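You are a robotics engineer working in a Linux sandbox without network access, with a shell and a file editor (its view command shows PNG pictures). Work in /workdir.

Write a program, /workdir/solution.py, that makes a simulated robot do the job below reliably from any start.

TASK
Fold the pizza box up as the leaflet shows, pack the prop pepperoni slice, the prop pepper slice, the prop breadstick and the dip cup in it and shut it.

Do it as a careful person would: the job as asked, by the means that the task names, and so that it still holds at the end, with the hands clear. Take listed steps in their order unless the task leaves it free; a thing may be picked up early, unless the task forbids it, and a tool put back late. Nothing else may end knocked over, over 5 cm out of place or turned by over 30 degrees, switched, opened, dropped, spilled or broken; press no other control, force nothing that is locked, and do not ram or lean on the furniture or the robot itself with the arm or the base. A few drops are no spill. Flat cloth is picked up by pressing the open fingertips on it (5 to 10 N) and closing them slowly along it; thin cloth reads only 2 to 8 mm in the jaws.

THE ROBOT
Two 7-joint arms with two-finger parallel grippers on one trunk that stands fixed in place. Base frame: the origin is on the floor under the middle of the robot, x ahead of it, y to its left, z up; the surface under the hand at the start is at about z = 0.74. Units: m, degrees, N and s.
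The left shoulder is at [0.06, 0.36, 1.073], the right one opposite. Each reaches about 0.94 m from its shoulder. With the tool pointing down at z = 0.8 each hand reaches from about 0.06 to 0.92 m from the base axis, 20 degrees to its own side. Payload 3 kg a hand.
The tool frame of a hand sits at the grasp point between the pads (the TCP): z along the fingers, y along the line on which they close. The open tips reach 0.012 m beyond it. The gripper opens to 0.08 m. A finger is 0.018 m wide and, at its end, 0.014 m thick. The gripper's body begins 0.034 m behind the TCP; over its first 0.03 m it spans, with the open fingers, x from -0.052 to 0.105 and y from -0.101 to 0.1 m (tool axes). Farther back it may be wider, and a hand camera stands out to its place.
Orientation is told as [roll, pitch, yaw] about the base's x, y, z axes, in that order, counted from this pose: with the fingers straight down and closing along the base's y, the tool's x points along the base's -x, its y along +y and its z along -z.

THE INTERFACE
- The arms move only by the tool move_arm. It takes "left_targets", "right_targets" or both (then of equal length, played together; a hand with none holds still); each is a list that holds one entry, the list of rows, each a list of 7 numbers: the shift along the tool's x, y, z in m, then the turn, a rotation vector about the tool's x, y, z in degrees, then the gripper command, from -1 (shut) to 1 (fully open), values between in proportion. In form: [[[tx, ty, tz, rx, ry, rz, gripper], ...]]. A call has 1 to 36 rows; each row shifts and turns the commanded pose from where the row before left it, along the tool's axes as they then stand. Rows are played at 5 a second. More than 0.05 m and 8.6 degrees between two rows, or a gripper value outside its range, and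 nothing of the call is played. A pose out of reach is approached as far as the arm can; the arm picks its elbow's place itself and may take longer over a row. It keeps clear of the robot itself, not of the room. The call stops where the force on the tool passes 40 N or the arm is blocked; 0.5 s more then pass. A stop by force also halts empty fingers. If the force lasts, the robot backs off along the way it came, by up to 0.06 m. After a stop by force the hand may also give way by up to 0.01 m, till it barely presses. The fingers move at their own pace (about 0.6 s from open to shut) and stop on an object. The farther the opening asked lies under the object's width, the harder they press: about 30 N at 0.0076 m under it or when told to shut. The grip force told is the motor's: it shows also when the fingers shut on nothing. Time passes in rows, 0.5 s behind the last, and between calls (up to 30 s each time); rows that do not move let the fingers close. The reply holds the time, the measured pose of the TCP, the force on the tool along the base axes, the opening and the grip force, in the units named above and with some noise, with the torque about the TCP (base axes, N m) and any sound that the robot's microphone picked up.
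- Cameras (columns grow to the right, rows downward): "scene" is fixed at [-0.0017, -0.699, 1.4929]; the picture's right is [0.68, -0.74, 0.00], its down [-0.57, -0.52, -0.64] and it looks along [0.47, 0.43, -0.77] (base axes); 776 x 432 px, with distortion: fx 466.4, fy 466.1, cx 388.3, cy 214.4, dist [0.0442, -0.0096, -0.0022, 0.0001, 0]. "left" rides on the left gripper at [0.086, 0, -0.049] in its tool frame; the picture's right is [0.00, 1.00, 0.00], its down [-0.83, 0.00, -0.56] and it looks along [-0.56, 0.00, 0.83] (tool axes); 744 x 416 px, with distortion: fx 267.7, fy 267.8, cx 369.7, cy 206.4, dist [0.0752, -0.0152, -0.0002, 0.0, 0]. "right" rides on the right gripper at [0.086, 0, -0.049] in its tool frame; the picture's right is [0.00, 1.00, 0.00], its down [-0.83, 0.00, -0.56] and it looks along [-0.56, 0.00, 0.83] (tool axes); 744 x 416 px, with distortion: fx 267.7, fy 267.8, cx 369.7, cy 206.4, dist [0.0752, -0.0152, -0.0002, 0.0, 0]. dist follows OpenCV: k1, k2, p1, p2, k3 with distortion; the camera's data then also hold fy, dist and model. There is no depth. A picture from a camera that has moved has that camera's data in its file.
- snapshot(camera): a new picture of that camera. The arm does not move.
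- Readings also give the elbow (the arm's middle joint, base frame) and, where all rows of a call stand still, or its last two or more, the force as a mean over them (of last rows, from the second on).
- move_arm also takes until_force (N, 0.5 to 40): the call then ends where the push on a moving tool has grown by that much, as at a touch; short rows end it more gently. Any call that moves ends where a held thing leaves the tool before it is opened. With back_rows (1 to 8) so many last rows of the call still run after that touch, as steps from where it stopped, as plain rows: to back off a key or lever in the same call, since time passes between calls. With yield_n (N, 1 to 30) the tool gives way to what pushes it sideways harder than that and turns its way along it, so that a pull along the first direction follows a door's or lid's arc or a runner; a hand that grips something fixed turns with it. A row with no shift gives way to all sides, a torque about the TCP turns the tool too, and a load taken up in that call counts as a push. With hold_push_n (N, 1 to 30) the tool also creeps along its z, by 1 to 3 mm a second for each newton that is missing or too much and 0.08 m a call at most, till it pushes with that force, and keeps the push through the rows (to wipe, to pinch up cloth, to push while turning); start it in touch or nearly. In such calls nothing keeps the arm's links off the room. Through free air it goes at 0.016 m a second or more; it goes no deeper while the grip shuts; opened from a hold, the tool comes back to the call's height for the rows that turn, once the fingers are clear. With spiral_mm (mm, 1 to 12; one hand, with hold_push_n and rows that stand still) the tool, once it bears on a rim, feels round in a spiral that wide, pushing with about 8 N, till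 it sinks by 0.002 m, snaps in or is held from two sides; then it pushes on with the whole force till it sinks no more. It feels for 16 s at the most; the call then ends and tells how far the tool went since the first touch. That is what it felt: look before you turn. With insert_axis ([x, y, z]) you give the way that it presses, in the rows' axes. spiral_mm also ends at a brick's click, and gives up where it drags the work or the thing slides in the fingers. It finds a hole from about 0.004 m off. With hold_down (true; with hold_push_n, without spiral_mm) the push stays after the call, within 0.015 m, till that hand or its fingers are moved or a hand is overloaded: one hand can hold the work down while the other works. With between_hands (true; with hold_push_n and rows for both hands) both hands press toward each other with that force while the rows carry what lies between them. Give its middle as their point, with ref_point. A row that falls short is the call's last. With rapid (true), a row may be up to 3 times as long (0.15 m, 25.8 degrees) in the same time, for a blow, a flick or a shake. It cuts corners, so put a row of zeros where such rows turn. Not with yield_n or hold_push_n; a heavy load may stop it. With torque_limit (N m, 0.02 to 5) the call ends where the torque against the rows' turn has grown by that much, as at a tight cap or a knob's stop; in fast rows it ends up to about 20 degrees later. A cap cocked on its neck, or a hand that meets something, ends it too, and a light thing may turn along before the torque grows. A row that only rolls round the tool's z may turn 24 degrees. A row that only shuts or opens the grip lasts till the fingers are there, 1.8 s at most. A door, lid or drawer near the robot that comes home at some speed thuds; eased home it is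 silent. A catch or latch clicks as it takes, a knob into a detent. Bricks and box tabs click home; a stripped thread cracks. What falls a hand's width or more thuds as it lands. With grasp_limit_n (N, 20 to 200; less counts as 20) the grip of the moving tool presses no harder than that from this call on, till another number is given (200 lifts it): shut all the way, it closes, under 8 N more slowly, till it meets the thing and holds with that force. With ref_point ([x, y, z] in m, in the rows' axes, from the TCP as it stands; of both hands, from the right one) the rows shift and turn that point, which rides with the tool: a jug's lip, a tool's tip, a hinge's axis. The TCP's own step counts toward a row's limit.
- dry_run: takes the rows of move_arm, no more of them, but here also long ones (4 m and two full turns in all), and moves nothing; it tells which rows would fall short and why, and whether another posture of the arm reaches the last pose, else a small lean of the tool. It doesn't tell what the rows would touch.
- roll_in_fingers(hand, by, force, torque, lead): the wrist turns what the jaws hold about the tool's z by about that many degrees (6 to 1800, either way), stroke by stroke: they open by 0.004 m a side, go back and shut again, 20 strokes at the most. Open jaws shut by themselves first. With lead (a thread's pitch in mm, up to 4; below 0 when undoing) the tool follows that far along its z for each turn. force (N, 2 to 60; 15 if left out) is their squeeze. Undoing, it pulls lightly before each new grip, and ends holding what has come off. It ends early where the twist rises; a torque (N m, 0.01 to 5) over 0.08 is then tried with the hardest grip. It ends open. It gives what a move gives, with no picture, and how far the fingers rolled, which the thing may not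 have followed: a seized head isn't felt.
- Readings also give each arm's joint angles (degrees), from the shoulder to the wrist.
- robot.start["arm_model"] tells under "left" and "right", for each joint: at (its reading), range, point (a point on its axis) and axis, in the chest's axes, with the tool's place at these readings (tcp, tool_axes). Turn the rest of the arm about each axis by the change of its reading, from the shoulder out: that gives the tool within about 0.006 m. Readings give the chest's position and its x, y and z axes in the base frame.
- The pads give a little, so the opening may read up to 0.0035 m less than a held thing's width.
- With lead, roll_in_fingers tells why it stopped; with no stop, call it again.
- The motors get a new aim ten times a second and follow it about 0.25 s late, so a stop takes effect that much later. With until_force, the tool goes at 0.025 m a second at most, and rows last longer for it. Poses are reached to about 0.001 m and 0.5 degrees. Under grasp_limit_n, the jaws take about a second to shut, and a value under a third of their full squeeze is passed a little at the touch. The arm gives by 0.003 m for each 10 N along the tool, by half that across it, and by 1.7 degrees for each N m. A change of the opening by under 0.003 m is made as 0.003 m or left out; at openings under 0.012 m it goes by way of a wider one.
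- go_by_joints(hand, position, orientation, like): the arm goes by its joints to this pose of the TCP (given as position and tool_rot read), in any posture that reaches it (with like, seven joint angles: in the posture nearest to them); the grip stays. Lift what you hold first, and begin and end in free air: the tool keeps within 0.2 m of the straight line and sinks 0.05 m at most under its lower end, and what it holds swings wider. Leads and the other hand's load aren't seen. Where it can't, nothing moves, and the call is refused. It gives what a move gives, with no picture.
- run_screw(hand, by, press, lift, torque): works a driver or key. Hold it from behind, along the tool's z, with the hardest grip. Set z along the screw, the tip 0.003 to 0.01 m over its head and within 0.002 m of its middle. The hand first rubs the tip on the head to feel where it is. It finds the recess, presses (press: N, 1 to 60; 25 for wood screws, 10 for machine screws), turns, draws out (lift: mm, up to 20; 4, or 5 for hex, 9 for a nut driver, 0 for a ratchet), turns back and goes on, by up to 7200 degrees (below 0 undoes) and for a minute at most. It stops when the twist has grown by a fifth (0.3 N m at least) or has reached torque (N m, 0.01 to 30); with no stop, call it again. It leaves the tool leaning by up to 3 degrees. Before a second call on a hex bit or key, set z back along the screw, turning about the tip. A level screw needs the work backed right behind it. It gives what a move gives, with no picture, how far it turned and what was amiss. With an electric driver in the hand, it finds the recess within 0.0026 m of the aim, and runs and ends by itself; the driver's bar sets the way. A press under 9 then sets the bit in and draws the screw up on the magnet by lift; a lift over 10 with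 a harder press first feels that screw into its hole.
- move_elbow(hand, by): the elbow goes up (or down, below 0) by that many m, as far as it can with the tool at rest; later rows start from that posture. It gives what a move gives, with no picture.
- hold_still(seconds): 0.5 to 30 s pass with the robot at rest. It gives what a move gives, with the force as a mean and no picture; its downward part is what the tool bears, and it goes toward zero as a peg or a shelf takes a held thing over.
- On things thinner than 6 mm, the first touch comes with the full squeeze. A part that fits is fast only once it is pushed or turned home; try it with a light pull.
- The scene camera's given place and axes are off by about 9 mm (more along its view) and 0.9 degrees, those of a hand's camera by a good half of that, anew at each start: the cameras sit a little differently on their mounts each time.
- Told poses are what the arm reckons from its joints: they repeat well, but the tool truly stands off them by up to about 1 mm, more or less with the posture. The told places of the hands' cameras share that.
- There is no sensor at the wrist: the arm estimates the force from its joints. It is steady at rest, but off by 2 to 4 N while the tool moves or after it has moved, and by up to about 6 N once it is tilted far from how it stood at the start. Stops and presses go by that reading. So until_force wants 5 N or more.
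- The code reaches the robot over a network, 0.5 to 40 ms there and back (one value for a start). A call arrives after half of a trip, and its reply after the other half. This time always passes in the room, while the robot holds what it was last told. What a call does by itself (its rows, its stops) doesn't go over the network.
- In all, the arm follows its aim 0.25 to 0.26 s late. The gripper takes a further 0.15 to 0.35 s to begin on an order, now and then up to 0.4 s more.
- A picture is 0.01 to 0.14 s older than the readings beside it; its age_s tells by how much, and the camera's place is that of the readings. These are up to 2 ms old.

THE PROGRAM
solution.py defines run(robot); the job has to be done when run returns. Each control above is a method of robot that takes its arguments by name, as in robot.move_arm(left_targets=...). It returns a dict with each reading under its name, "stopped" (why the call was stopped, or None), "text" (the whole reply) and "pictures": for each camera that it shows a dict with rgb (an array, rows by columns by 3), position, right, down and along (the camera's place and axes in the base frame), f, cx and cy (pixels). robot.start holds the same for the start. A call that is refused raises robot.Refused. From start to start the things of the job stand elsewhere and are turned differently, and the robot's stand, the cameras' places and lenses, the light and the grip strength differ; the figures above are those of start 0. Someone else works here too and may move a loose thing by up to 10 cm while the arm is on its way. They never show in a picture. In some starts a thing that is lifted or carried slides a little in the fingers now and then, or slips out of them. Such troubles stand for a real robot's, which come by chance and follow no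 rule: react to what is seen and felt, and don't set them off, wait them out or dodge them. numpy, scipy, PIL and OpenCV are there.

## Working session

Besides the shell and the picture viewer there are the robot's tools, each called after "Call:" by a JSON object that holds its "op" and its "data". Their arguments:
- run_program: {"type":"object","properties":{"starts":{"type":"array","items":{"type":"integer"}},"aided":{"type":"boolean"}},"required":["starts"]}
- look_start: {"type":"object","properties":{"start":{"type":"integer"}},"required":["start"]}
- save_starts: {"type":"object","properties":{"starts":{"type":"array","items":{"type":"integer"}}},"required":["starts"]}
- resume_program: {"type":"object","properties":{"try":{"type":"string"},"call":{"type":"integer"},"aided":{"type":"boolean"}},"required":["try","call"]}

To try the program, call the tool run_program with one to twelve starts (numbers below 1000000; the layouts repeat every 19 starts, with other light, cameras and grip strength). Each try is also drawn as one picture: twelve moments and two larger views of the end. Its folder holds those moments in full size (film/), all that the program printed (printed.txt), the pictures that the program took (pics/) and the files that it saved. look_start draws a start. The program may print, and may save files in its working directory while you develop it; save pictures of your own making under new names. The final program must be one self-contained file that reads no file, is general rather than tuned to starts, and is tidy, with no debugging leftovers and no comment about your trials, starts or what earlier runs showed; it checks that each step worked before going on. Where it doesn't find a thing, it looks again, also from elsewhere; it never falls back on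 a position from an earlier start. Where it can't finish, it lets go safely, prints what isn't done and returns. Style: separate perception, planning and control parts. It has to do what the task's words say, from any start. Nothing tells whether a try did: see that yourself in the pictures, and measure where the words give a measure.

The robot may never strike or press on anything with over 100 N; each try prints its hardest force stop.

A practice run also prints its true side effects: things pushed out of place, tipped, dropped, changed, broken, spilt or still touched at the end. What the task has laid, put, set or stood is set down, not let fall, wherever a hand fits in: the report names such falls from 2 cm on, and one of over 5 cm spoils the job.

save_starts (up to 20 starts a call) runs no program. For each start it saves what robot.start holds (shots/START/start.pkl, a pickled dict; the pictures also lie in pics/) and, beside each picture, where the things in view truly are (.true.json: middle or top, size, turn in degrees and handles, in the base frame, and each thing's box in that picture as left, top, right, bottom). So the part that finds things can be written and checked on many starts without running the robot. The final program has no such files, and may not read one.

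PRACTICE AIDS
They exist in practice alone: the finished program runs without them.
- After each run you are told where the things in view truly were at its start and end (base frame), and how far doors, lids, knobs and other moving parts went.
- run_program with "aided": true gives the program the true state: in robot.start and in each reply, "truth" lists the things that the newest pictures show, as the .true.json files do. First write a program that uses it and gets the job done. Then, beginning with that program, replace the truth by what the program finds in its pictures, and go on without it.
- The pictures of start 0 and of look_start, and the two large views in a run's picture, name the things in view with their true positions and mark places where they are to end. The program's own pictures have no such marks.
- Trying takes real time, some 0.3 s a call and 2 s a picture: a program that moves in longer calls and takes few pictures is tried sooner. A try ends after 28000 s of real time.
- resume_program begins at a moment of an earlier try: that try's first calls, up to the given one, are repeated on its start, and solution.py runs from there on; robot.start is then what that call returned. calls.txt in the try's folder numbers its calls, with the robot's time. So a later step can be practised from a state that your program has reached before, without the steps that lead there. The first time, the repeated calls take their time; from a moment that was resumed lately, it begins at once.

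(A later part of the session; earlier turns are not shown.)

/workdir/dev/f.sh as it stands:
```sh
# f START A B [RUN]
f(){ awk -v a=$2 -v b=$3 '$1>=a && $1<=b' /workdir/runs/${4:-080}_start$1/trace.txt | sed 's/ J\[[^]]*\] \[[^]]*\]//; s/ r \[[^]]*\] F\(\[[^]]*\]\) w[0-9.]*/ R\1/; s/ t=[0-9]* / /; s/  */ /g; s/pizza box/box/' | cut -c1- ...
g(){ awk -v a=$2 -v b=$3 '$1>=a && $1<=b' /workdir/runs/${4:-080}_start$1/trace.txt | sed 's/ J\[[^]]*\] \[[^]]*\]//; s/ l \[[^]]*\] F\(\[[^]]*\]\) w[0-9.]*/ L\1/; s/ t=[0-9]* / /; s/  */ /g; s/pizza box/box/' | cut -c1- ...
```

```bash
cd /workdir; sed -n 1,443p src/c_planning.py
```

```text
# ======================================================================================
# Planning
# ======================================================================================

HOVER = 130.0           # fingertips at this height pass over the box and the props
OUTWARD = {'left': 1, 'right': -1}      # the way along v in which each hand leaves the other alone


def on_box(box, point, axes, opening=None, spot=(0, 0, TIP)):
    """The pose that brings a spot of the hand to a point of the box frame."""
    axes = box.axes @ axes
    return Pose(box.to_table(point) - axes @ spot, axes, opening)


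def low_corner(lean, y=0.0):
    """The middle of the fingertip's rounded corner that is lowest when the hand leans toward its camera."""
    return (5 * np.sign(lean), y, TIP - CORNER)


def shifted(pose, by):
    return pose._replace(position=pose.position + by)


def hovering(pose, height=HOVER):
    return shifted(pose, Z * max(0.0, height - (pose.position + TIP * pose.axes[:, 2])[2]))


def drawn_back(pose):
    """The pose at hovering height from which the fingers point at this one."""
    rise = hovering(pose).position[2] - pose.position[2]
    return shifted(pose, pose.axes[:, 2] * rise / pose.axes[2, 2])


def upright(hand, pose):
    return pose._replace(axes=hand_axes(hand_yaw(hand, pose.axes)))


def from_shoulder(hand, pose):
    """Where the wrist is, counted from the shoulder."""
    return pose.position - 210 * pose.axes[:, 2] - SHOULDERS[hand]


def plain_posture(hand, pose):
    """Joint angles near those with which the arm takes an upright pose with its elbow on top."""
    wrist, mirror = from_shoulder(hand, pose), -OUTWARD[hand]
    bearing = np.degrees(np.arctan2(wrist[1], wrist[0]))
    return [mirror * bearing, 0, 0, 140, 0, 45, mirror * (bearing - hand_yaw(hand, pose.axes))]


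def at_ease(hand, pose):
    """The pose moved to where the arm is neither folded up tight nor stretched out."""
    while np.linalg.norm(from_shoulder(hand, pose)[:2]) < 320:
        pose = shifted(pose, 5 * X)
    while np.linalg.norm(from_shoulder(hand, pose)) > 770:
        pose = shifted(pose, -5 * unit(from_shoulder(hand, pose) * [1, 1, 0]))
    return pose


def can_take(hand, pose, table):
    """Is the pose within the arm's reach, with the arm clear of the trunk and the hand of the leaflet?"""
    wrist = from_shoulder(hand, pose)
    return (310 < np.linalg.norm(wrist[:2]) < 82 + np.sqrt(719 ** 2 - wrist[2] ** 2)
            and -OUTWARD[hand] * wrist[1] < 2 * wrist[0]
            and abs(hand_yaw(hand, pose.axes) - YAW_MIDDLE[hand]) < YAW_PLAY
            and table.fixed_room(np.vstack([HAND_BODY @ pose.axes.T + pose.position, *finger_shapes(pose)])).min() > 7)


def standoff(pose, table):
    """The pose drawn toward the robot until the hand can turn freely."""
    while table.fixed_room(pose.position * [1, 1, 0]) < 130 and pose.position[0] > 450:
        pose = shifted(pose, -10 * X)
    return pose


# --- Places to look from and to work at -------------------------------------------------

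def survey_poses(wide):
    """Pairs of poses whose pictures cover the table."""
    spread = 130 * wide
    return [{hand: Pose(np.array([x, y + OUTWARD[hand] * spread, 330]), hand_axes(-OUTWARD[hand] * yaw), opening)
             for hand, y in (('left', left), ('right', right))}
            for x, left, right, yaw, opening in (
                (380, 200, -330, 0, 0), (540, 260, -400, 80, OPEN), (520, 200, -330, 165, OPEN))]


def viewing_poses(box):
    """Poses from which the two cameras show the whole box."""
    lid_is_up = box.angles['back wall'] > 15
    return {'left': on_box(box, (-80, 140, 228), hand_axes(0), OPEN),
            'right': on_box(box, (-80, -380, 280) if lid_is_up else (-80, -260, 228), hand_axes(0), OPEN)}


def tray_view(box):
    return {**viewing_poses(box), 'left': on_box(box, (0, 0, HOVER), hand_axes(-90), OPEN)}


def calibration_poses(box):
    """Close views of the blank from several sides, which tell a camera's error from the box's place."""
    return [{'left': on_box(box, (u, 70, z), hand_axes(-yaw), OPEN),
             'right': on_box(box, (u, -230, z), hand_axes(yaw), OPEN)}
            for u, z, yaw in ((-50, 130, 0), (0, 170, 90), (40, 140, 170))]


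# The box's poses for folding the tray, for the flap and the near wing, and for all that follows.
Places = namedtuple('Places', 'tray rim lid')


def working_places(table):
    """Poses at which both arms reach the work, on the table and short of the leaflet."""
    strip = table.grid.points[np.abs(table.grid.points[:, 0, 1] + 120) < 230].reshape(-1, 2)
    near = np.median([row[table.edge_room(row) > 0, 0].min(initial=900)
                      for row in strip.reshape(-1, table.grid.shape[1], 2)])
    far = strip[table.grid.look_up(table.fixed, strip) > 0, 0].min(initial=2000)
    tray, rim = min(max(500, near + 165), far - 280), max(495, near + 155)
    y = 95 + 1.2 * (rim - 495)
    return Places(np.array([tray, -110 + 1.2 * max(0, 500 - tray), 0]),
                  np.array([rim, y, 0]), np.array([min(rim, far - 255), y, 0]))


def working_room(box, ahead, grid):
    """Mask of the part of the table that the box and the hands will sweep at the places still ahead."""
    def area(pose, u, back, front):
        return Box(*pose).to_table([(-u, back, 0), (u, back, 0), (u, front, 0), (-u, front, 0)])

    shapes = [area(pose, *extent) for pose in ahead[-2:] for extent in ((120, -420, 130), (190, -420, -150))]
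    if len(ahead) == len(Places._fields):
        shapes += [area(ahead[0], 165, -420, 175), area(ahead[0], 105, 0, 240)]
    shapes += [np.vstack(box.moved_to(box.pose + share * (ahead[0] - box.pose)).corners())
               for share in np.linspace(0, 1, 6)]
    return grid.paint(shapes)


# --- Pushing the flat blank by its edges ------------------------------------------------

BLANK_GYRATION = 165.0
PUSH_SPOTS = (
    [(np.array([s * u, v, 0.0]), -s * X) for s in (-1, 1)
     for u, v in [(SIDE_U + WALL, v) for v in (-72, -35, 15, 70)] + [(WING_U + WING, v) for v in (-225, -285)]]
    + [(np.array([u, FLAP_V - FLAP, 0.0]), Y) for u in (-45, 0, 45)] + [(np.array([0.0, 202.0, 0.0]), -Y)])
Push = namedtuple('Push', 'hand spot path result')


def pushed(box, spot, length):
    """The box after a push square to its edge that takes its middle so far."""
    point, inward = spot
    angle = np.degrees(length * np.cross(point - BLANK_MIDDLE, inward)[2] / BLANK_GYRATION ** 2)
    middle = box.to_table(BLANK_MIDDLE + length * np.sinc(angle / 360) * turn(Z, angle / 2) @ inward)
    yaw = box.pose[2] + angle
    return box.moved_to([*(middle - turn(Z, yaw) @ BLANK_MIDDLE)[:2], yaw])


def push_path(box, spot, length, yaw, lean):
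    """Poses of closed fingers whose narrow side skims the table behind the edge. The first is short of it."""
    point, inward = spot
    axes = hand_axes(yaw, lean, inward)
    corner = low_corner(axes[:, 0] @ inward)
    return [on_box(pushed(box, spot, done), point - gap * inward + CORNER * Z, axes, 0, corner)
            for done, gap in [(0, 16)] + [(done, 3.6) for done in np.linspace(0, length, 2 + int(length / 25))]]


def plan_push(box, goal, table, props, avoid=()):
    """The one push that takes the blank nearest to the goal, other than by these pairs of hand and spot."""
    def distance(b):
        gap = b.to_table(BLANK_MIDDLE) - Box(*goal).to_table(BLANK_MIDDLE)
        return np.hypot(np.linalg.norm(gap), 1.3 * BLANK_GYRATION * np.radians(wrap(b.pose[2] - goal[2])))

    def room(points):
        gaps = [np.linalg.norm(points[:, None, :2] - prop_hull(p)[::3, :2], axis=2).min() for p in props]
        return min([table.fixed_room(points).min()] + gaps)

    rim = EDGES.points[::4]
    needed = min(15, room(box.to_table(rim)) - 4)
    options = [(distance(pushed(box, spot, length)), index, length)
               for index, spot in enumerate(PUSH_SPOTS) for length in range(8, 200, 8)]
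    for left_over, index, length in sorted(options):
        if left_over > distance(box) - 3:
            break
        spot = PUSH_SPOTS[index]
        stages = [pushed(box, spot, done) for done in np.linspace(0, length, 6)[1:]]
        if any(room(b.to_table(rim)) < needed or table.edge_room(b.to_table(BLANK_MIDDLE)) < 90 for b in stages):
            continue
        square = np.degrees(np.arctan2(spot[1][1], spot[1][0]))
        hands = HANDS if box.to_table(spot[0])[1] > 0 else HANDS[::-1]
        for lean, hand in [(lean, hand) for lean in (0, 12, 24) for hand in hands if (hand, index) not in avoid]:
            for yaw in sorted((square, square + 180), key=lambda a: abs(wrap(a + box.pose[2] + 20 * OUTWARD[hand]))):
                path = push_path(box, spot, length, yaw, lean)
                if (all(can_take(hand, pose, table) for pose in path + [hovering(path[0])])
                        and room(np.vstack(finger_shapes(path[0]))) > 10):
                    return Push(hand, index, path, stages[-1])
    return None


# --- Taking and setting down the props --------------------------------------------------

Grasp = namedtuple('Grasp', 'hand pose width upright')


def is_clear(pose, box, props):
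    """Can the open hand come straight down to this pose without meeting the box or these props?"""
    grid = Grid(pose.position, 130, 2.0)
    corners = box.corners()
    fingers = grid.paint([f[f[:, 2] < 35] for f in finger_shapes(pose, 2) if f[:, 2].min() < 35])
    if (fingers & grid.paint([prop_hull(p) for p in props])).any():
        return False
    if (grid.paint(finger_shapes(pose, -3)) & grid.paint([c for c in corners if c[:, 2].max() > 8])).any():
        return False
    body = (HAND_BODY @ pose.axes.T + pose.position)[np.abs(HAND_BODY[:, 0]) < 60]
    return not (grid.paint([body]) & grid.paint([c for c in corners if c[:, 2].max() > body[:, 2].min() - 2])).any()


def plan_grasp(prop, box, others, table):
    """The plainest grasp of a prop: upright and across its short side where reach and room allow."""
    kind = KINDS[prop.kind]
    sides = [(yaw, kind.width, 0) for yaw in range(90, 450, 30 if prop.kind == 'dip cup' else 180)]
    if 'slice' in prop.kind:
        sides += [(yaw, kind.length, 30) for yaw in (0, 180)]
    tilts = (0, -10, 10) if prop.kind == 'breadstick' else (0,)
    options = [(penalty + abs(lean) + 2 * abs(tilt) + (24 - gap) / 4 + lift + 60 * (hand == 'right')
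                + abs(wrap(prop.pose[2] + yaw - 0.7 * YAW_MIDDLE[hand])) / 60,
                hand, prop.pose[2] + yaw, width, lean, tilt, gap, lift)
               for hand in HANDS for yaw, width, penalty in sides for lean in (0, -10, 10, -20, 20, -28, 28)
               for tilt in tilts for gap in (24, 10) for lift in (0, 3)]
    for _, hand, yaw, width, lean, tilt, gap, lift in sorted(options):
        axes = hand_axes(yaw) @ turn(Y, lean) @ turn(X, tilt)
        opening = min(OPEN, width + gap)
        tips = raised(prop.pose[:2], prop.z + kind.grip + lift + (opening / 2 + FINGER) * abs(sind(tilt)) / 2)
        pose = Pose(tips - TIP * axes[:, 2], axes, opening)
        if all(can_take(hand, p, table) for p in (pose, hovering(pose))) and is_clear(pose, box, others):
            return Grasp(hand, pose, width, hand == 'left' and lean == tilt == 0 and width == kind.width)
    return None


def carried_to(grasp, prop, goal):
    """The hand's pose that puts the grasped prop where goal has it."""
    spin = turn(Z, goal.pose[2] - prop.pose[2])
    offset = grasp.pose.position - raised(prop.pose[:2], prop.z)
    return Pose(raised(goal.pose[:2], goal.z) + spin @ offset, spin @ grasp.pose.axes, None)


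def plan_parking(grasp, prop, others, room, table):
    """The prop at a place outside the working room, where the left hand can take it upright."""
    grid = table.grid
    reach = np.linalg.norm(grid.points - SHOULDERS['left'][:2], axis=2)
    own_reach = np.linalg.norm(grid.points - SHOULDERS[grasp.hand][:2], axis=2)
    radius = KINDS[prop.kind].length / 2 + 8
    slack = np.min([grid.distance(room) - radius, table.from_edge - radius, table.from_fixed - 115,
                    770 - reach, 790 - own_reach, reach - 335]
                   + [np.linalg.norm(grid.points - p.pose[:2], axis=2) - radius - KINDS[p.kind].length / 2 - 20
                      for p in others], 0)
    merit = np.minimum(slack, 15) - 0.02 * np.linalg.norm(grid.points - prop.pose[:2], axis=2)
    best = np.unravel_index(merit.argmax(), merit.shape)
    if slack[best] < -12:
        return None
    for spin in sorted(range(-180, 180, 15), key=lambda a: abs(wrap(prop.pose[2] + a, 180)) + abs(a) / 4):
        goal = Prop(prop.kind, np.array([*grid.points[best], prop.pose[2] + spin]))
        if can_take(grasp.hand, carried_to(grasp, prop, goal)._replace(opening=OPEN), table):
            return goal
    return None


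def plan_packing(grasp, prop, box, others):
    """The prop in its slot or at the nearest free place, turned so that the hand closes along u."""
    kind, grid = KINDS[prop.kind], Grid(box.origin, 130, 1.0)
    yaw = prop.pose[2] + box.pose[2] - 90 - hand_yaw('left', grasp.pose.axes)
    taken = grid.grown(grid.paint([prop_hull(p) for p in others]), 2)
    room = SIDE_U - 25 - kind.width / 2, END_V - 12 - kind.length / 2
    places = [kind.slot + np.array([u, v]) for u in range(-100, 101, 4) for v in range(-100, 101, 4)]
    for place in sorted((p for p in places if np.all(np.abs(p) < room)), key=lambda p: np.linalg.norm(p - kind.slot)):
        goal = Prop(prop.kind, np.array([*box.to_table(raised(place, 0))[:2], yaw]), z=CARD)
        fingers = finger_shapes(carried_to(grasp, prop, goal)._replace(opening=grasp.width))
        if not (taken & grid.paint([prop_hull(goal)] + [f[f[:, 2] < 35] for f in fingers])).any():
            return goal
    return None


# --- Folding ----------------------------------------------------------------------------

# One hand pins the card down at a point while the other works; it may lean toward its camera.
Pin = namedtuple('Pin', 'hand point yaw lean opening')
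# A panel that is lifted off the table by its edge: where along the crease, and how far it is
# bent, since a crease keeps only about 0.6 of that. bite is the fingers' preload on the edge.
# The hand leans back from the panel, and aside to keep its wrist off the other arm.
Fold = namedtuple('Fold', 'hand place yaw height peak bite lean aside pin')
FOLDS = {
    'near wall': Fold('right', -25, 90, WALL, 151, 6.5, 8, 0, Pin('left', (54, 20), -180, 24, 70)),
    'far wall': Fold('left', 22, -90, WALL, 161, 7.0, 8, 16, Pin('right', (-52, -18), 0, 10, OPEN)),
    'flap': Fold('right', 0, 0, FLAP, 135, 5.5, 8, 0, Pin('left', (0, -170), -90, 0, 70)),
    'near wing': Fold('right', -280, 90, WING, 166, 7.0, 6, 0, Pin('left', (54, -235), -180, 23, 70)),
    'far wing': Fold('left', -218, -90, WING, 166, 7.0, 4, 16, Pin('right', (-51, -262), 0, 10, OPEN)),
}
EAR_HANDS = {'front': ('left', Pin('right', (0, -152), 0, 0, 70)), 'back': ('right', Pin('left', (0, 152), 0, 0, 70))}
EAR_PEAK = 150
SKIM_LEAN = 2.3         # just enough to keep the inner finger off the card


def pin_pose(box, pin):
    """The pose in which the pinning fingers just touch the card."""
    axes = hand_axes(pin.yaw) @ turn(Y, -pin.lean)
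    return on_box(box, (*pin.point, CARD + CORNER), axes, pin.opening, low_corner(pin.lean))


class Crease:
    """Finger poses in the plane across a flat panel's crease: s runs from the crease toward the edge."""

    def __init__(self, box, name):
        self.box, self.fold, self.outward = box, FOLDS[name], PANELS[name].outward
        self.origin = PANELS[name].crease * [1, 1, 0] + self.fold.place * (X + Y - np.abs(self.outward))

    def finger(self, s, z, lean, opening, y):
        axes = hand_axes(self.fold.yaw, lean, self.outward) @ turn(Y, -self.fold.aside)
        corner = low_corner(self.fold.aside, y * np.sign(axes[:, 1] @ self.outward))
        return on_box(self.box, self.origin + s * self.outward + (z + CORNER) * Z, axes, opening, corner)

    def pad(self, s, z):
        """The outer finger of the open hand, by the lower edge of its pad."""
        return self.finger(s, z, SKIM_LEAN, OPEN, OPEN / 2)

    def back(self, s, z, lean=SKIM_LEAN):
        """The closed hand, by the lower edge of the inner finger's back."""
        return self.finger(s, z, lean, 0, -FINGER)

    def pad_offset(self, measured, s, z):
        """How far a measured pose is from pad(s, z), outward and upward."""
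        gap = (measured.position - self.pad(s, z).position) @ self.box.axes
        return gap @ self.outward, gap[2]

    def move_by(self, s, z):
        self.origin = self.origin + s * self.outward + z * Z

    def prying(self, bite, top=32):
        """The pad bears on the edge and takes it up along its arc by friction, then lets go of it."""
        edge = self.fold.height
        path = [self.pad(edge - x, -0.2) for x in np.linspace(3, bite, 5)[1:]]
        path += [self.pad((edge - bite) * cosd(a), max(0.6, (edge - bite) * sind(a)))
                 for a in (2, 5, *np.linspace(10, top, 4))]
        z = (edge + 4) * sind(top)
        return path, [self.pad((edge + 4) * cosd(top), z), self.pad(edge + 8, z)]

    def bending(self, start, bite, peak):
        """The back of the closed fingers takes the panel on from the start to the peak, then comes back."""
        def on_edge(angle, bite):
            lap, lean = np.interp(angle, [10, 45, 76], [6, 7, 11]), np.interp(angle, [10, 45], [SKIM_LEAN, fold.lean])
            s, z = face(angle, edge - bite)
            return self.back(s - lap * sind(lean), max(1.8, z - lap), lean)

        def face(angle, radius):
            return (radius * cosd(angle) + CARD / 2 * sind(angle),
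                    radius * sind(angle) + CARD / 2 * (1 - cosd(angle)))

        fold, edge, radius = self.fold, self.fold.height, self.fold.height - 13
        path = [self.back(edge + 12, z) for z in (30, 12, 5)]
        path += [on_edge(start, x) for x in (-8, -4, -2, *np.linspace(-1, bite, 7))]
        path += [on_edge(a, np.interp(a, [35, 60], [bite, 0])) for a in np.linspace(start, 76, 14)[1:]]
        angles = np.linspace(90, peak, 6)
        path += [self.back(*face(a, radius), lean) for a, lean in zip(angles, np.linspace(fold.lean, 15, 6))]
        return path, path[-2:-7:-2] + [self.back(s * edge, radius, fold.lean) for s in (0.4, 0.6)]


def ear_pose(box, name, angle, gap=0.0, rise=0.0):
    """Closed fingers against the outside of an ear that is folded by the angle."""
    side, end = PANELS[PANELS[name].parent].outward, PANELS[name].outward
    along, normal = end * cosd(angle) - side * sind(angle), side * cosd(angle) + end * sind(angle)
    corner = 9 * np.clip(4 * cosd(angle), -1, 1) * side + FINGER * min(1, 4 * sind(angle)) * end
    point = (SIDE_U + 1.5) * side + EAR_V * end + 46 * along + (CARD / 2 + gap) * normal + corner + (11 + rise) * Z
    return on_box(box, point, hand_axes(0, np.interp(angle, [0, 60, 90, 120], [6, 14, 14, 6]), normal), 0)


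def wall_grip(box, name):
    """The pose in which a hand holds a standing wall by its faces."""
    if name == 'near wall':
        return on_box(box, (-SIDE_U, -58, 22), hand_axes(90))
    return on_box(box, (0, 93, 25), hand_axes(0))


def pitched(box, pose, v, angle):
    """A pose that rides with the box as this is tipped about the line across it at v."""
    spin, pivot = turn(box.axes[:, 0], angle), box.to_table((0, v, 0))
    return Pose(pivot + spin @ (pose.position - pivot), spin @ pose.axes, None)


def front_back(box, v, z, lean, opening=0.0):
    """The left hand, closing along v, by the back of the finger that faces the tray."""
    return on_box(box, (0, v, z), hand_axes(0, lean), opening, (0, -opening / 2 - FINGER, TIP))


def front_pad(box, v, z, lean, opening):
    """The left hand, closing along v, by the pad of the finger that stays outside the front wall."""
    return on_box(box, (0, v, z), hand_axes(0, lean), opening, (0, opening / 2, TIP))


def inner_wall_point(angle, curl, reach):
    """(v, z) on the outside of the inner wall, with the front wall at the angle and its top curled."""
    way = [heading(a)[:2] for a in (angle, angle + curl / 2, angle + curl, angle + curl - 90)]
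    return (END_V, CARD / 2) + WALL * way[0] + ROLL * way[1] + reach * way[2] + CARD / 2 * way[3]


def front_raising(box):
    """The fingers, under the end of the inner wall, stand the front wall up and open behind it."""
    path = [front_back(box, *(inner_wall_point(a, 16, 47) - 15 * heading(65)[:2]), 25) for a in (20, 30, 40, 50)]
    path += [front_back(box, *inner_wall_point(a, 12, 32), lean) for a, lean in ((60, 28), (70, 33), (80, 39), (87, 45))]
    return path, [front_back(box, *inner_wall_point(87, 12, 32), 45, w) for w in (15, 30, 45, 45, 45)]


def front_righting(box):
    """The outer finger stands up a front wall that has sprung back with its inner wall curled over."""
    return [front_pad(box, v, z, lean, 70) for v, z, lean in (
        (165, 110, 35), (165, 33, 35), (140, 33, 45), (120, 32, 45), (100, 33, 45))]


def front_rolling(box):
    """One finger backs the front wall while the other takes the inner wall over, then down to it."""
    over = [(120, 46, 45, 45), (110, 45, 45, 45), (99.5, 45, 45, 45), (99, 44, 30, 42)]
    down = [(99, 42, 15, 38), (99, 40, 0, 35), (99, 30, 0, 30), (99, 22, 0, 30), (99, 14, 0, 27), (99, 13, 0, 23),
            (99, 15, 0, 23), (98.5, 15, 0, 19), (98.5, 15, 0, 15)]
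    return [front_pad(box, *p) for p in over], [front_pad(box, *p) for p in down]


def astride_front(box, z, opening=None, v=93.0):
    """The left hand over the doubled front wall, closing across it."""
    return on_box(box, (0, v, z), hand_axes(0), opening)


def lid_point(total, reach):
    """(v, z) on the outside of the lid when the back wall and the lid are folded by the total together."""
    back = min(90, 0.72 * total)
    way = [heading(180 - a)[:2] for a in (back, total, total - 90)]
    return (-END_V, CARD / 2) + WALL * way[0] + reach * way[1] + CARD / 2 * way[2]


def behind_lid(box, v, z, lean, depth=9):
    """The right hand, by the narrow side of its fingers, behind the lid."""
    return on_box(box, (0, v, z), hand_axes(90, lean, -Y), 60, (-depth, 0, TIP - 1.5))


def lid_pose(box, total, reach, lean, depth=9):
    return behind_lid(box, *lid_point(total, reach), lean, depth)


def before_front(box, v, z):
    """The left hand, by the narrow side of its fingers, in front of the box."""
    return on_box(box, (0, v, z), hand_axes(-90, 45), 60, (-8, 0, TIP - 1.5))
```

```bash
cd /workdir; . dev/f.sh; tail -22 runs/084_start16/looks.txt | cut -c1-150; f 16 712 730 084; f 16 783 830 084; for s in 3 15 17 18 20 21 25 27 28 29 33; do grep " pry:13" runs/084_start$s/trace.txt | awk '{print}' | tail -7 | sed -n 2p | cut -c1-100; done
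```

```text
#316 t268 lay  mounts [-1.2  2.5  0.3 -0.5 -0.   0.1  6.3  1.1 -1.3  0.2 -0.4  0.3] q0.96 [ 502.  -115.5   -1.1] err[ 0.7 -0.7 -0.2] 
#364 t326  q0.94 [ 503.8 -115.8   -0.4] err[ 0.5 -0.7 -0.1] NS=84/85
#411 t380  q0.94 [ 503.2 -114.5    0.2] err[ 1.  -0.8 -0.2] FS=87/86 FBE=-11/-12 FFE=-12/-12
#458 t439  q0.94 [ 503.1 -114.7    0.1] err[ 0.7 -1.1 -0.2] NFE=89/89 FFE=90/90
#505 t501  q0.94 [ 503.  -114.3    0.2] err[ 0.8 -0.8 -0.1] NBE=87/88 FBE=87/88
#590 t569  q0.96 [ 503.8 -114.1    0.1] err[ 1.1 -1.3 -0.2] Fr=91/89 Top=89/86 In=90/93
#609 t587  q0.91 [494.9  93.    0. ] err[ 1.4 -1.4 -0.2] 
#659 t643  q0.92 [494.8  93.1  -0. ] err[ 1.3 -1.3 -0.2] Fl=78/78
#709 t705  q0.93 [494.1  93.2   0.8] err[ 1.4 -1.4 -0.1] NW=94/95
   SETBACK 727 pry:1366 t=722 l [ 594.  -125.7   17.1] F[-4.2  0.2  4.7] w79.5 r [ 451.  -169.6   16.2] F[-4.3 -1.4 26.9] w79.8 J[ 37 53 4 89 20 31 -6
#746 t736  q0.94 [494.2  93.1   0.9] err[ 1.5 -1.4 -0.1] 
   SETBACK 764 pry:1366 t=753 l [ 593.6 -126.6   17.2] F[-2.6  0.1  5.3] w79.8 r [ 451.3 -168.9   16.1] F[-2.3 -0.7 27.7] w80.1 J[ 40 53 2 88 23 32 -6
#783 t766  q0.94 [494.   92.9   0.8] err[ 1.4 -1.5 -0.2] 
#830 t822  q0.93 [490.5  94.    1.6] err[ 1.7 -1.8 -0.1] FW=95/95
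#865 t867  q0.94 [490.7  90.8   1.5] err[  1.6 -12.9   0.5] Bk=39/-0 Lid=11/11
#894 t898  q0.95 [490.8  90.9   1.5] err[ 1.6 -1.4 -0.2] 
#923 t926  q0.94 [490.7  90.9   1.5] err[ 1.5 -1.4 -0.2] 
   SETBACK 936 carry:1546 t=940 l [650.7 109.3  83.5] F[ 0.3 -1.7 -1.2] w12.0 r [ 420.9 -291.4  292.5] F[-1.   0.   0.2] w80.1 J[ 4 38 20 106 -19 40 2
#957 t954  q0.95 [490.7  90.7   1.5] err[ 1.5 -1.6 -0.2] 
#988 t982  q0.95 [490.7  90.8   1.5] err[ 1.5 -1.5 -0.2] 
#1019 t1011  q0.93 [491.4  90.9   1.3] err[ 1.5 -1.6 -0.3] 
#1062 t1061  q0.79 [492.   89.6   1.1] err[ 1.2 -1.4 -0.1] Bk=88/88 Lid=91/92
712 hover:1273 l [589.5 235.3 161.1] F[ 0. -1.5 -1.5] w80.1 R[-1.1 0. 1.1] 
715 pin:1352 l [589.4 235. 161.3] F[-0.5 -0.9 -1.9] w80.1 R[-0.2 -0.7 1.2] 
717 pin:1355 l [589. 235. 161.4] F[-0.4 -1. -1.9] w80.1 R[ 1.3 -1.6 28.4] 
719 pin:1357 l [588.8 234.8 161.7] F[-0.4 -1. -1.9] w80.1 R[-4.9 -1.7 27.8] 
721 fold:1398 l [ 595. -125.3 141.7] F[-1.7 -1. -1.6] w80.1 R[-4.9 -1.6 27.6] 
723 fold:1399 l [ 595.2 -125.5 34.9] F[ 0.2 -1. -1. ] w80.1 R[-4.9 -1.5 27.5] 
725 pry:1364 l [ 594.5 -125.9 22.8] F[-1.3 -0.9 -1.4] w80.1 R[-4.6 -1.8 27.3] 
727 pry:1366 l [ 594. -125.7 17.1] F[-4.2 0.2 4.7] w79.5 R[-4.3 -1.4 26.9] 
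729 ease_off:1289 l [ 616.4 -126. 16.7] F[-10.3 1.3 8.8] w78.7 R[-4. -1.8 26.8] 
784 line_up:1259 l [590.3 234.5 161.8] F[-0.9 0. -0.6] w80.1 R[-0.6 -0.3 0.7] 
786 hover:1273 l [590.3 234.4 161.7] F[-0.6 -0.1 -1. ] w80.1 R[ 0.5 -0.1 0.8] 
789 pin:1352 l [590.3 234.4 161.9] F[-0.7 -0.2 -0.8] w80.1 R[-0.8 1. 1.9] 
791 pin:1355 l [590.1 234.4 161.9] F[-0.4 -0.4 -1. ] w80.1 R[ 0.6 -0.6 24.6] 
793 pin:1357 l [589.9 234.4 162. ] F[-0.5 -0.3 -1. ] w80.1 R[-6.8 -2.2 29.1] 
795 fold:1398 l [ 594.7 -126.7 141.8] F[ 0.7 0.6 -1.3] w80.1 R[-6.3 0. 28.9] 
797 fold:1399 l [ 594.4 -126.6 36. ] F[-1.1 -1.2 0.7] w80.1 R[-6.8 -2.1 30.2] 
799 pry:1364 l [ 594.5 -126.2 23.5] F[-0.6 -0.3 0.3] w80.1 R[-6.2 -1.9 29.5] 
801 pry:1366 l [ 592.9 -126.9 16.8] F[-3.4 1.6 5.5] w79.5 R[-5.9 -2. 28.8] 
803 pry:1372 l [ 587.1 -126.4 18. ] F[ 6.5 -1.9 -0.8] w80.1 R[-6.2 -1.4 29.5] FW=2 
805 pry:1375 l [ 580.1 -123.9 38. ] F[13.1 0.8 0.5] w80.1 R[-7.8 -0.7 29.6] box[ 489 96 2 -178] FW=30 
807 pry:1377 l [ 579.9 -123.9 38.1] F[12.6 1. 1. ] w80.1 R[-8. -0.7 30. ] 
809 pry:1378 l [ 653.9 -125.7 45.1] F[ 0.7 -1.8 -0.2] w80.1 R[-8.2 -0.5 29.7] FW=12 
811 pry:1379 l [ 653.2 -125.9 45. ] F[ 0. -1.2 -1.2] w0.0 R[-7.3 -0.6 29.6] 
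813 fold:1404 l [ 571.7 -128.1 24.1] F[-2.5 0. 4.2] w0.0 R[-6.9 -0.7 28.9] FW=159 
815 fold:1405 l [ 572. -128.1 23.7] F[-1.4 -0.4 3. ] w0.0 R[-6.2 -0.5 29.1] 
817 fold:1406 l [ 624.7 -126.6 43.3] F[-0.6 -0.9 -1. ] w0.0 R[-6.1 -0.5 28.7] FW=95 
819 lift:1213 l [ 624.5 -126.3 141.2] F[ 0.1 -0.9 -1.8] w0.0 R[-5.9 -1.1 29.1] 
821 lift:1213 l [ 625.2 -126.6 140.8] F[-0.7 -0.7 -1.6] w0.0 R[0.2 0.9 0. ] 
823 go:1243 l [ 625.3 -126.6 141.3] F[-0.4 -1.1 -1. ] w0.0 R[0.3 1. 0.4] 
825 go:1243 l [620. 233.1 141.3] F[-0.9 -1.8 -1.4] w0.0 R[-0.6 1.3 0.1] 
827 go:1244 l [412.4 231.3 239.5] F[-0.5 -0.1 -1. ] w79.5 R[-0.2 -1.1 1. ] 
612 pry:1381 t=614 l [ 596.9 -125.2   20.3] F[1.2 0.5 0.8] w80.0 r [ 451.1 -170.7   15.9] F[-4.5  1.
634 pry:1366 t=642 l [ 593.  -122.7   16. ] F[-2.8  2.3  4.1] w79.4 r [ 450.4 -168.    16.3] F[-3.9 
561 pry:1366 t=568 l [637.2 -72.4  16.1] F[-0.8  2.6  3.6] w79.4 r [ 496.2 -117.3   16.6] F[-3.6 -2.
535 pry:1366 t=557 l [ 595.  -122.9   16.4] F[-1.7  1.3  7.3] w79.0 r [ 452.8 -168.    16.2] F[-3.7 
587 pry:1366 t=606 l [ 591.3 -126.3   16. ] F[-4.2  2.2  4.3] w79.7 r [ 447.8 -168.    15.7] F[-3.4 
764 pry:1366 t=736 l [ 593.7 -125.5   15.7] F[-1.7  0.4  7. ] w79.2 r [ 450.7 -168.9   15.6] F[-4.1 
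712 pry:1366 t=700 l [ 592.2 -125.9   16.1] F[-3.2  3.8  7.5] w79.0 r [ 449.6 -168.3   16.1] F[-4.4 
640 pry:1366 t=664 l [ 591.6 -128.7   16.5] F[-0.6  1.9  5.1] w79.6 r [ 449.3 -171.6   15.9] F[-5.  
635 pry:1366 t=654 l [ 593.1 -126.5   15.8] F[-3.   0.7  2.6] w79.4 r [ 450.6 -170.5   16.1] F[-3.8 
706 pry:1366 t=719 l [ 553.6 -123.3   15.9] F[-2.1  1.   8. ] w79.9 r [ 411.3 -167.    16. ] F[-4.6 
754 pry:1381 t=775 l [ 597.8 -123.9   21.7] F[1. 1. 2.] w79.9 r [ 450.2 -167.7   15.7] F[-7.  -0.6 3
```

```bash
cd /workdir; for s in 3 15 16 17 18 20 21 25 27 28 29 33; do echo -n "$s: "; python - <<E
import re
out=[]
for l in open('runs/084_start$s/trace.txt'):
    if ' pry:1366' in l and 'SETB' not in l:
        m=re.findall(r'\[([^\]]*)\]',l); L=list(map(float,m[0].split())); R=list(map(float,m[2].split())); FL=list(map(float,m[1].split())); FR=list(map(float,m[3].split()))
        out.append(f'L{L[2]}' if FL[2]<FR[2] else f'R{R[2]}')
    if ' push:' in l and 'stopped' in l:
        m=re.findall(r'\[([^\]]*)\]',l); L=list(map(float,m[0].split())); R=list(map(float,m[2].split())); out.append(f'p{min(L[2],R[2])}')
print(*out)
E
done
```

```text
3: p12.3 p14.9 R14.2 L16.0 R14.0 R14.0 L15.6
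15: p12.7 p12.7 p12.8 R14.4 L16.0 R14.3 R14.3 L16.0
16: p13.9 p15.0 p12.3 p15.0 p12.5 p13.1 R14.3 L16.9 R14.1 R14.1 L17.1 L17.2 L16.8
17: p13.2 p12.3 R15.0 L15.9 R14.8 R14.7 L16.1
18: p12.3 p12.5 R14.1 L16.4 R14.2 R14.2 L16.4
20: p11.8 p11.7 R13.9 L15.8 R14.2 R13.7 L16.0
21: p12.3 R14.1 L15.8 R13.7 R13.8 L15.7
25: p15.1 p12.4 R14.5 L16.0 R14.2 R14.2 L16.1
27: p14.1 p12.6 p12.5 R14.0 L16.7 R14.2 R14.1 L16.5
28: p12.4 p12.2 p12.3 R13.9 L15.8 R14.2 R14.2 L15.8
29: p12.3 p12.3 p12.0 R13.9 L16.0 R13.6 R13.8 L15.9
33: p14.8 p12.3 R14.3 L16.3 R14.2 R14.0 L16.3
```

```bash
cd /workdir; for s in 16 3 25 33; do echo == $s; grep -A3 " push:.*stopped" runs/084_start$s/trace.txt | grep -A3 -E " 1(5\.[0-9]|4\.[89])\]" | cut -c1-190; done; head -24 runs/084_start16/looks.txt | cut -c1-120
```

```text
== 16
213 push:1325 t=194 l [398.9 539.  301.6] F[ 0.2 -0.5  0. ] w80.1 r [ 375.9 -296.2   15.1] F[-0.4  0.9  1. ] w0.0 J[ 3 -31 -30 150 -18 59 -13] [-108 -35 127 148 53 50 -23] pizza box[539 -91 
215 push:1327 t=196 l [399.  538.7 301.6] F[ 0.3 -0.4  0.1] w80.1 r [ 372.5 -292.9  140.1] F[ 1.3 -1.   0.7] w0.0 J[ 3 -31 -30 150 -18 59 -13] [-68 -22 81 153 32 61 -9] 
--
236 push:1319 t=216 l [399.4 540.4 300.2] F[-0.4 -1.2 -0.9] w80.1 r [711.  -44.6  12.5] F[1.2 0.  0.5] w0.0 J[ 3 -30 -30 150 -17 59 -14] [20 57 7 79 -9 45 38] stopped in row 11 (right hand):
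--
261 push:1323 t=236 l [507.1 132.4  14.8] F[-0.2 -1.2 -1.9] w0.0 r [ 423.8 -349.1  238.9] F[-0.6  1.3  0.6] w79.8 J[ 22 30 4 134 -5 16 -61] [ -4 -25 6 159 4 46 -1] 
263 push:1325 t=238 l [506.4  97.4  14.6] F[-1.6 -0.5 -1.7] w0.0 r [ 423.8 -348.9  239. ] F[-0.5  1.1  0.6] w79.8 J[ 27 31 3 131 -6 18 -56] [ -4 -25 6 159 4 46 -1] pizza box[ 501 -115    2  
265 push:1327 t=239 l [506.6 102.5 142.4] F[-1.4  0.2 -1.3] w0.0 r [ 423.8 -348.9  239. ] F[0.2 1.1 0.6] w79.8 J[ 24 12 6 134 -3 34 -59] [ -4 -25 6 159 4 46 -1] 
== 3
122 push:1319 t=103 l [424.7  42.3 240.1] F[-0.4 -0.2  1.6] w79.8 r [ 318.4 -314.1   14.9] F[3.7 1.9 1. ] w0.0 J[ 30 -4 11 138 1 46 34] [-80 -65 111 155 80 77 -40] stopped in row 10 (right h
124 push:1323 t=104 l [424.7  42.3 240.1] F[-0.4 -0.2  1.5] w79.8 r [ 317.5 -315.1   16.9] F[ 3.7  1.4 -0.8] w0.0 J[ 30 -4 11 138 1 46 34] [-80 -65 110 155 80 77 -40] 
126 push:1325 t=106 l [424.5  42.4 240.2] F[0.9 0.1 1.6] w79.8 r [ 369.7 -334.3   16.7] F[2.3 2.7 1.2] w0.0 J[ 30 -4 11 138 1 46 34] [-89 -68 110 147 75 76 -46] pizza box[ 502 -112    2 -180
128 push:1327 t=108 l [424.6  42.2 240.1] F[ 0.5 -0.6  1.1] w79.8 r [ 364.1 -332.9  141. ] F[ 1.4  1.5 -2.6] w0.0 J[ 30 -4 11 138 1 46 34] [-77 -66 87 151 58 87 -43] 
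== 25
182 push:1319 t=150 l [401.3 540.2 300.4] F[0.8 0.7 0.3] w79.7 r [ 800.3 -197.3   15.1] F[-1.5  0.8  3.1] w0.0 J[ 7 -31 -33 150 -19 59 -12] [ 14 56 -2 89 -11 11 21] stopped in row 9 (right h
184 push:1323 t=151 l [401.4 540.3 300.4] F[0.9 0.8 0.2] w79.7 r [ 800.4 -197.4   17.2] F[-1.  -0.3  2.1] w0.0 J[ 7 -31 -33 150 -19 59 -12] [ 14 56 -2 89 -11 11 21] 
186 push:1325 t=155 l [401.3 540.2 300.5] F[0.7 1.8 0. ] w79.7 r [ 670.6 -187.1   18.1] F[-0.3  0.7  1. ] w0.0 J[ 7 -31 -33 150 -19 59 -12] [ 15 42 -2 119 -17 -6 16] pizza box[ 553 -176    1
188 push:1327 t=156 l [401.3 540.2 300.4] F[0.  1.9 1.2] w79.7 r [ 676.4 -186.7  141.1] F[-2.1 -0.8  0.5] w0.0 J[ 7 -31 -33 150 -19 59 -12] [ 8 26 6 124 -15 7 13] pizza box[ 555 -176    1 -1
== 33
157 push:1319 t=144 l [399.2 538.8 302. ] F[ 1.1 -1.   0.4] w79.9 r [ 702.9 -275.9   14.8] F[-4.1  0.4  2.6] w0.0 J[ 4 -31 -31 150 -18 59 -13] [ 5 44 3 117 8 -5 -12] stopped in row 12 (right
159 push:1323 t=145 l [399.2 538.8 302. ] F[ 1.1 -1.   0.4] w79.9 r [ 703.7 -276.3   17.3] F[-0.3  1.1 -0.8] w0.0 J[ 4 -31 -31 150 -18 59 -13] [ 5 44 3 116 8 -4 -12] 
161 push:1325 t=150 l [399.3 538.8 301.9] F[ 0.4 -1.9  0.5] w79.9 r [ 598.1 -321.2   15.9] F[ 1.1 -0.5 -0.9] w0.0 J[ 4 -31 -31 150 -18 59 -13] [ 10 36 -1 137 18 -18 -4] pizza box[482 -89   2
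163 push:1327 t=151 l [399.3 538.7 302. ] F[ 0.9 -2.2  0.2] w79.9 r [ 602.4 -318.9  140.1] F[-0.2  0.7  0.6] w0.0 J[ 4 -31 -31 150 -18 59 -13] [ 33 16 -24 143 20 -1 -4] 
--
182 push:1319 t=167 l [416.9  61.2 239.9] F[ 0.6 -0.6  0.2] w79.9 r [ 494.9 -486.2   12.3] F[-0.2 -1.2 -0.3] w0.0 J[ 31 -7 9 141 2 46 34] [ -1 27 -11 142 23 12 -119] stopped in row 11 (right
#26 t14 find places 500.0 q0.00 [ 546.8 -208.2  -47.2] err[ 0.8 -0.7 -0.1] 
#36 t27  q0.91 [ 547.1 -208.3  -47.1] err[ 1.1 -0.7 -0. ] 
  park pepperoni [569.9  68.2   7.3]->[314. 120.]
  park pepper sl [688.2  40.7  48.7]->[802. 244.]
  park dip cup [405.8  -8.2  88.9]->[286.  -8.]
#106 t94  q0.90 [ 547.1 -208.8  -47.1] err[ 1.  -1.2 -0. ] 
#131 t119  q0.94 [ 428.7 -142.1  -22.7] err[ 1.7 -0.7 -0.1] 
#156 t142  q0.92 [ 497.7 -171.5  -24.3] err[ 1.1 -0.7 -0.1] 
#179 t161  q0.91 [519.9 -85.9 -16.4] err[ 1.2 -0.9 -0.1] 
   SETBACK 182 hover:1273 t=168 l [477.6  72.4 240. ] F[-0.9 -0.5 -0.8] w80.1 r [ 299.9 -318.5  143.4] F[-0.5  0.2  0.6]
#199 t178  q0.92 [519.6 -86.  -16.4] err[ 1. -1. -0.] 
#226 t204  q0.92 [540.2 -91.7  -7.9] err[ 1.2 -1.1 -0.1] 
#251 t227  q0.95 [503.  -90.   -1.1] err[ 1.3 -0.6 -0.2] 
#274 t244  q0.92 [ 502.4 -115.3   -1. ] err[ 1.1 -0.6 -0.1] 
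#316 t268  q0.96 [ 502.  -115.5   -1.1] err[ 0.7 -0.7 -0.2] 
#316 t268 lay  mounts [-1.2  2.5  0.3 -0.5 -0.   0.1  6.3  1.1 -1.3  0.2 -0.4  0.3] q0.96 [ 502.  -115.5   -1.1] err[ 0.
#364 t326  q0.94 [ 503.8 -115.8   -0.4] err[ 0.5 -0.7 -0.1] NS=84/85
#411 t380  q0.94 [ 503.2 -114.5    0.2] err[ 1.  -0.8 -0.2] FS=87/86 FBE=-11/-12 FFE=-12/-12
#458 t439  q0.94 [ 503.1 -114.7    0.1] err[ 0.7 -1.1 -0.2] NFE=89/89 FFE=90/90
#505 t501  q0.94 [ 503.  -114.3    0.2] err[ 0.8 -0.8 -0.1] NBE=87/88 FBE=87/88
#590 t569  q0.96 [ 503.8 -114.1    0.1] err[ 1.1 -1.3 -0.2] Fr=91/89 Top=89/86 In=90/93
#609 t587  q0.91 [494.9  93.    0. ] err[ 1.4 -1.4 -0.2] 
#659 t643  q0.92 [494.8  93.1  -0. ] err[ 1.3 -1.3 -0.2] Fl=78/78
#709 t705  q0.93 [494.1  93.2   0.8] err[ 1.4 -1.4 -0.1] NW=94/95
```

```bash
cd /workdir; . dev/f.sh; f 21 267 300 084; f 20 255 300 084 | grep fold_ears | head -20; grep -h "NS=" runs/084_start*/looks.txt | grep -v SETB | cut -c1-100
```

```text
268 line_up:1259 l [631.5 146.9 160.6] F[ 0.5 0.1 -0.7] w0.0 R[ 0.5 -0.7 0.4] 
270 hover:1273 l [631.4 146.6 160.8] F[ 0.9 0.4 -0.7] w0.0 R[ 1.6 -1.3 -0.1] 
273 pin:1352 l [631.1 146.2 160.9] F[0.7 0.1 0.3] w0.0 R[-0.1 -0.6 1.5] 
275 pin:1355 l [630.9 146.3 161. ] F[ 0.9 -0.2 0.2] w0.0 R[-1.3 -1.7 26.5] 
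277 pin:1357 l [631. 146.3 161. ] F[ 0.9 -0.2 0.2] w0.0 R[-0.7 -1.7 24.2] 
279 fold_ears:1417 l [629.6 25.9 21.9] F[ 0.7 -0.7 1. ] w0.0 R[-0.9 -1.7 24.5] 
281 fold_ears:1420 l [578.3 29.6 23.2] F[ 3. 0.3 -0.7] w0.0 R[-0.4 -1.6 24. ] FFE=42 
283 fold_ears:1420 l [547.7 -7.2 23.1] F[1. 0.4 0.7] w0.0 R[-0.5 -1.7 24.3] FFE=101 FS=91 
285 fold_ears:1420 l [563.4 -43.8 23.6] F[-0.5 1.7 0.8] w0.0 R[-0.4 -1.5 23.7] FFE=149 FS=84 
287 fold_ears:1421 l [563.3 -43.7 23.6] F[-0.4 1.9 0.4] w0.0 R[-0.5 -1.4 24.4] 
289 fold_ears:1422 l [562. 12.8 137.3] F[ 0.4 -0.3 0.2] w0.0 R[-0.7 -1.2 24.3] FFE=88 
291 fold_ears:1417 l [383.8 29.5 23.1] F[ 1. -0.5 1.4] w0.0 R[-0.5 -0.9 23.9] 
293 fold_ears:1420 l [433.4 31.1 23.1] F[-1.5 1.3 0.2] w0.0 R[-1.2 -2.3 25.3] NFE=42 
295 fold_ears:1420 l [459. -0.9 23. ] F[ 1.6 -0.5 0.3] w0.0 R[-3.8 0.9 11.8] box[ 507 -121 2 179] NFE=81 NS=89 stopped in row 7 (right hand): the forc
297 draw_out:1305 l [458.9 12.2 141.3] F[-0.1 -0.2 -1. ] w0.0 R[-0.9 1.2 2.8] NFE=46 
299 draw_out:1307 l [459.1 132.3 141.2] F[ 1.1 -2.1 1.7] w0.0 R[-1.3 0.2 3.7] FS=83 NS=80 
281 fold_ears:1417 l [614.3 34.6 22.4] F[-2.1 -0.1 -1.3] w0.0 R[-0.6 -1.5 22.5] 
283 fold_ears:1420 l [564.2 34.4 22. ] F[-0.6 1.4 -0.1] w0.0 R[-1.7 -1.8 24.1] FFE=42 
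285 fold_ears:1420 l [535.7 -4.9 22.2] F[-1.4 -0.3 3. ] w0.0 R[-1.1 -2. 22.9] FFE=103 FS=92 
287 fold_ears:1420 l [554.3 -40.3 22.5] F[-2.8 0.4 2.5] w0.0 R[-1. -1.9 22.9] FFE=150 FS=83 
289 fold_ears:1421 l [554.4 -40.2 22.6] F[-2.6 0.6 2.7] w0.0 R[-0.8 -2. 22.9] 
291 fold_ears:1422 l [548.6 17.1 137.5] F[-2.3 0.8 1.3] w0.0 R[-0.2 -1.8 22.2] FFE=89 
293 fold_ears:1417 l [369.8 19.6 23.3] F[-2.2 -0.8 3.8] w0.0 R[-1.4 -1.1 24. ] 
295 fold_ears:1420 l [419.8 27.3 22.8] F[-2.9 2.8 1.2] w0.0 R[-1. -1.4 23.8] NFE=42 
297 fold_ears:1420 l [452. -8.1 22.3] F[-0.6 1.4 2.4] w0.0 R[-1.5 -1.3 24.5] NFE=100 NS=91 
299 fold_ears:1420 l [436.7 -45.2 23.1] F[-0.2 -0.2 2.6] w0.0 R[-1.2 -1.7 23.3] NFE=149 NS=81 
#263 t231  q0.96 [ 508.7 -107.4   -0.8] err[-1.4  0.2 -0.1] NS=84/84
#863 t897  q0.87 [486.8  92.9   2.1] err[-0.7 -1.4 -0.1] Bk=88/88 Lid=91/92 NS=93/90
#364 t326  q0.94 [ 503.8 -115.8   -0.4] err[ 0.5 -0.7 -0.1] NS=84/85
#198 t171  q0.86 [ 542.  -109.3   -0.8] err[1.  2.3 0.4] NS=84/84
#172 t153  q0.90 [ 499.8 -110.5    0.6] err[0.7 1.1 0.2] NS=84/84
#222 t200  q0.95 [ 500.8 -112.8    2.7] err[-0.9 -0.3 -0.2] NS=84/84
#220 t188  q0.82 [ 505.3 -113.7   -1.3] err[0.8 0.2 0.2] NS=84/84
#477 t458  q0.76 [ 511.1 -112.2   -2.3] err[0.3 0.7 0.3] Fr=52/52 Top=68/56 In=108/54 NS=73/85
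#550 t521  q0.87 [ 512.7 -112.3   -2.4] err[0.8 0.6 0.1] Fr=96/90 Top=33/86 In=73/94 NS=89/90
#337 t291  q0.94 [ 497.9 -102.4    1.8] err[ 0.2 -0.6 -0.1] NS=84/85
#277 t253  q0.96 [ 502.9 -112.3   -0.2] err[-0.1 -1.6 -0.2] NS=84/85
#272 t243  q0.96 [ 489.1 -112.9    2.9] err[-0.6  0.2  0. ] NS=84/85
#297 t276  q0.95 [433.5 -25.5   2.9] err[-0.   1.2  0.2] NS=84/85
#229 t197  q0.87 [ 503.4 -111.9    1.1] err[ 0.3 -0.2 -0.1] NS=84/84
#312 t286  q0.94 [460.7 -55.7   0. ] err[-1.3 -0.1 -0.3] NS=84/84
```

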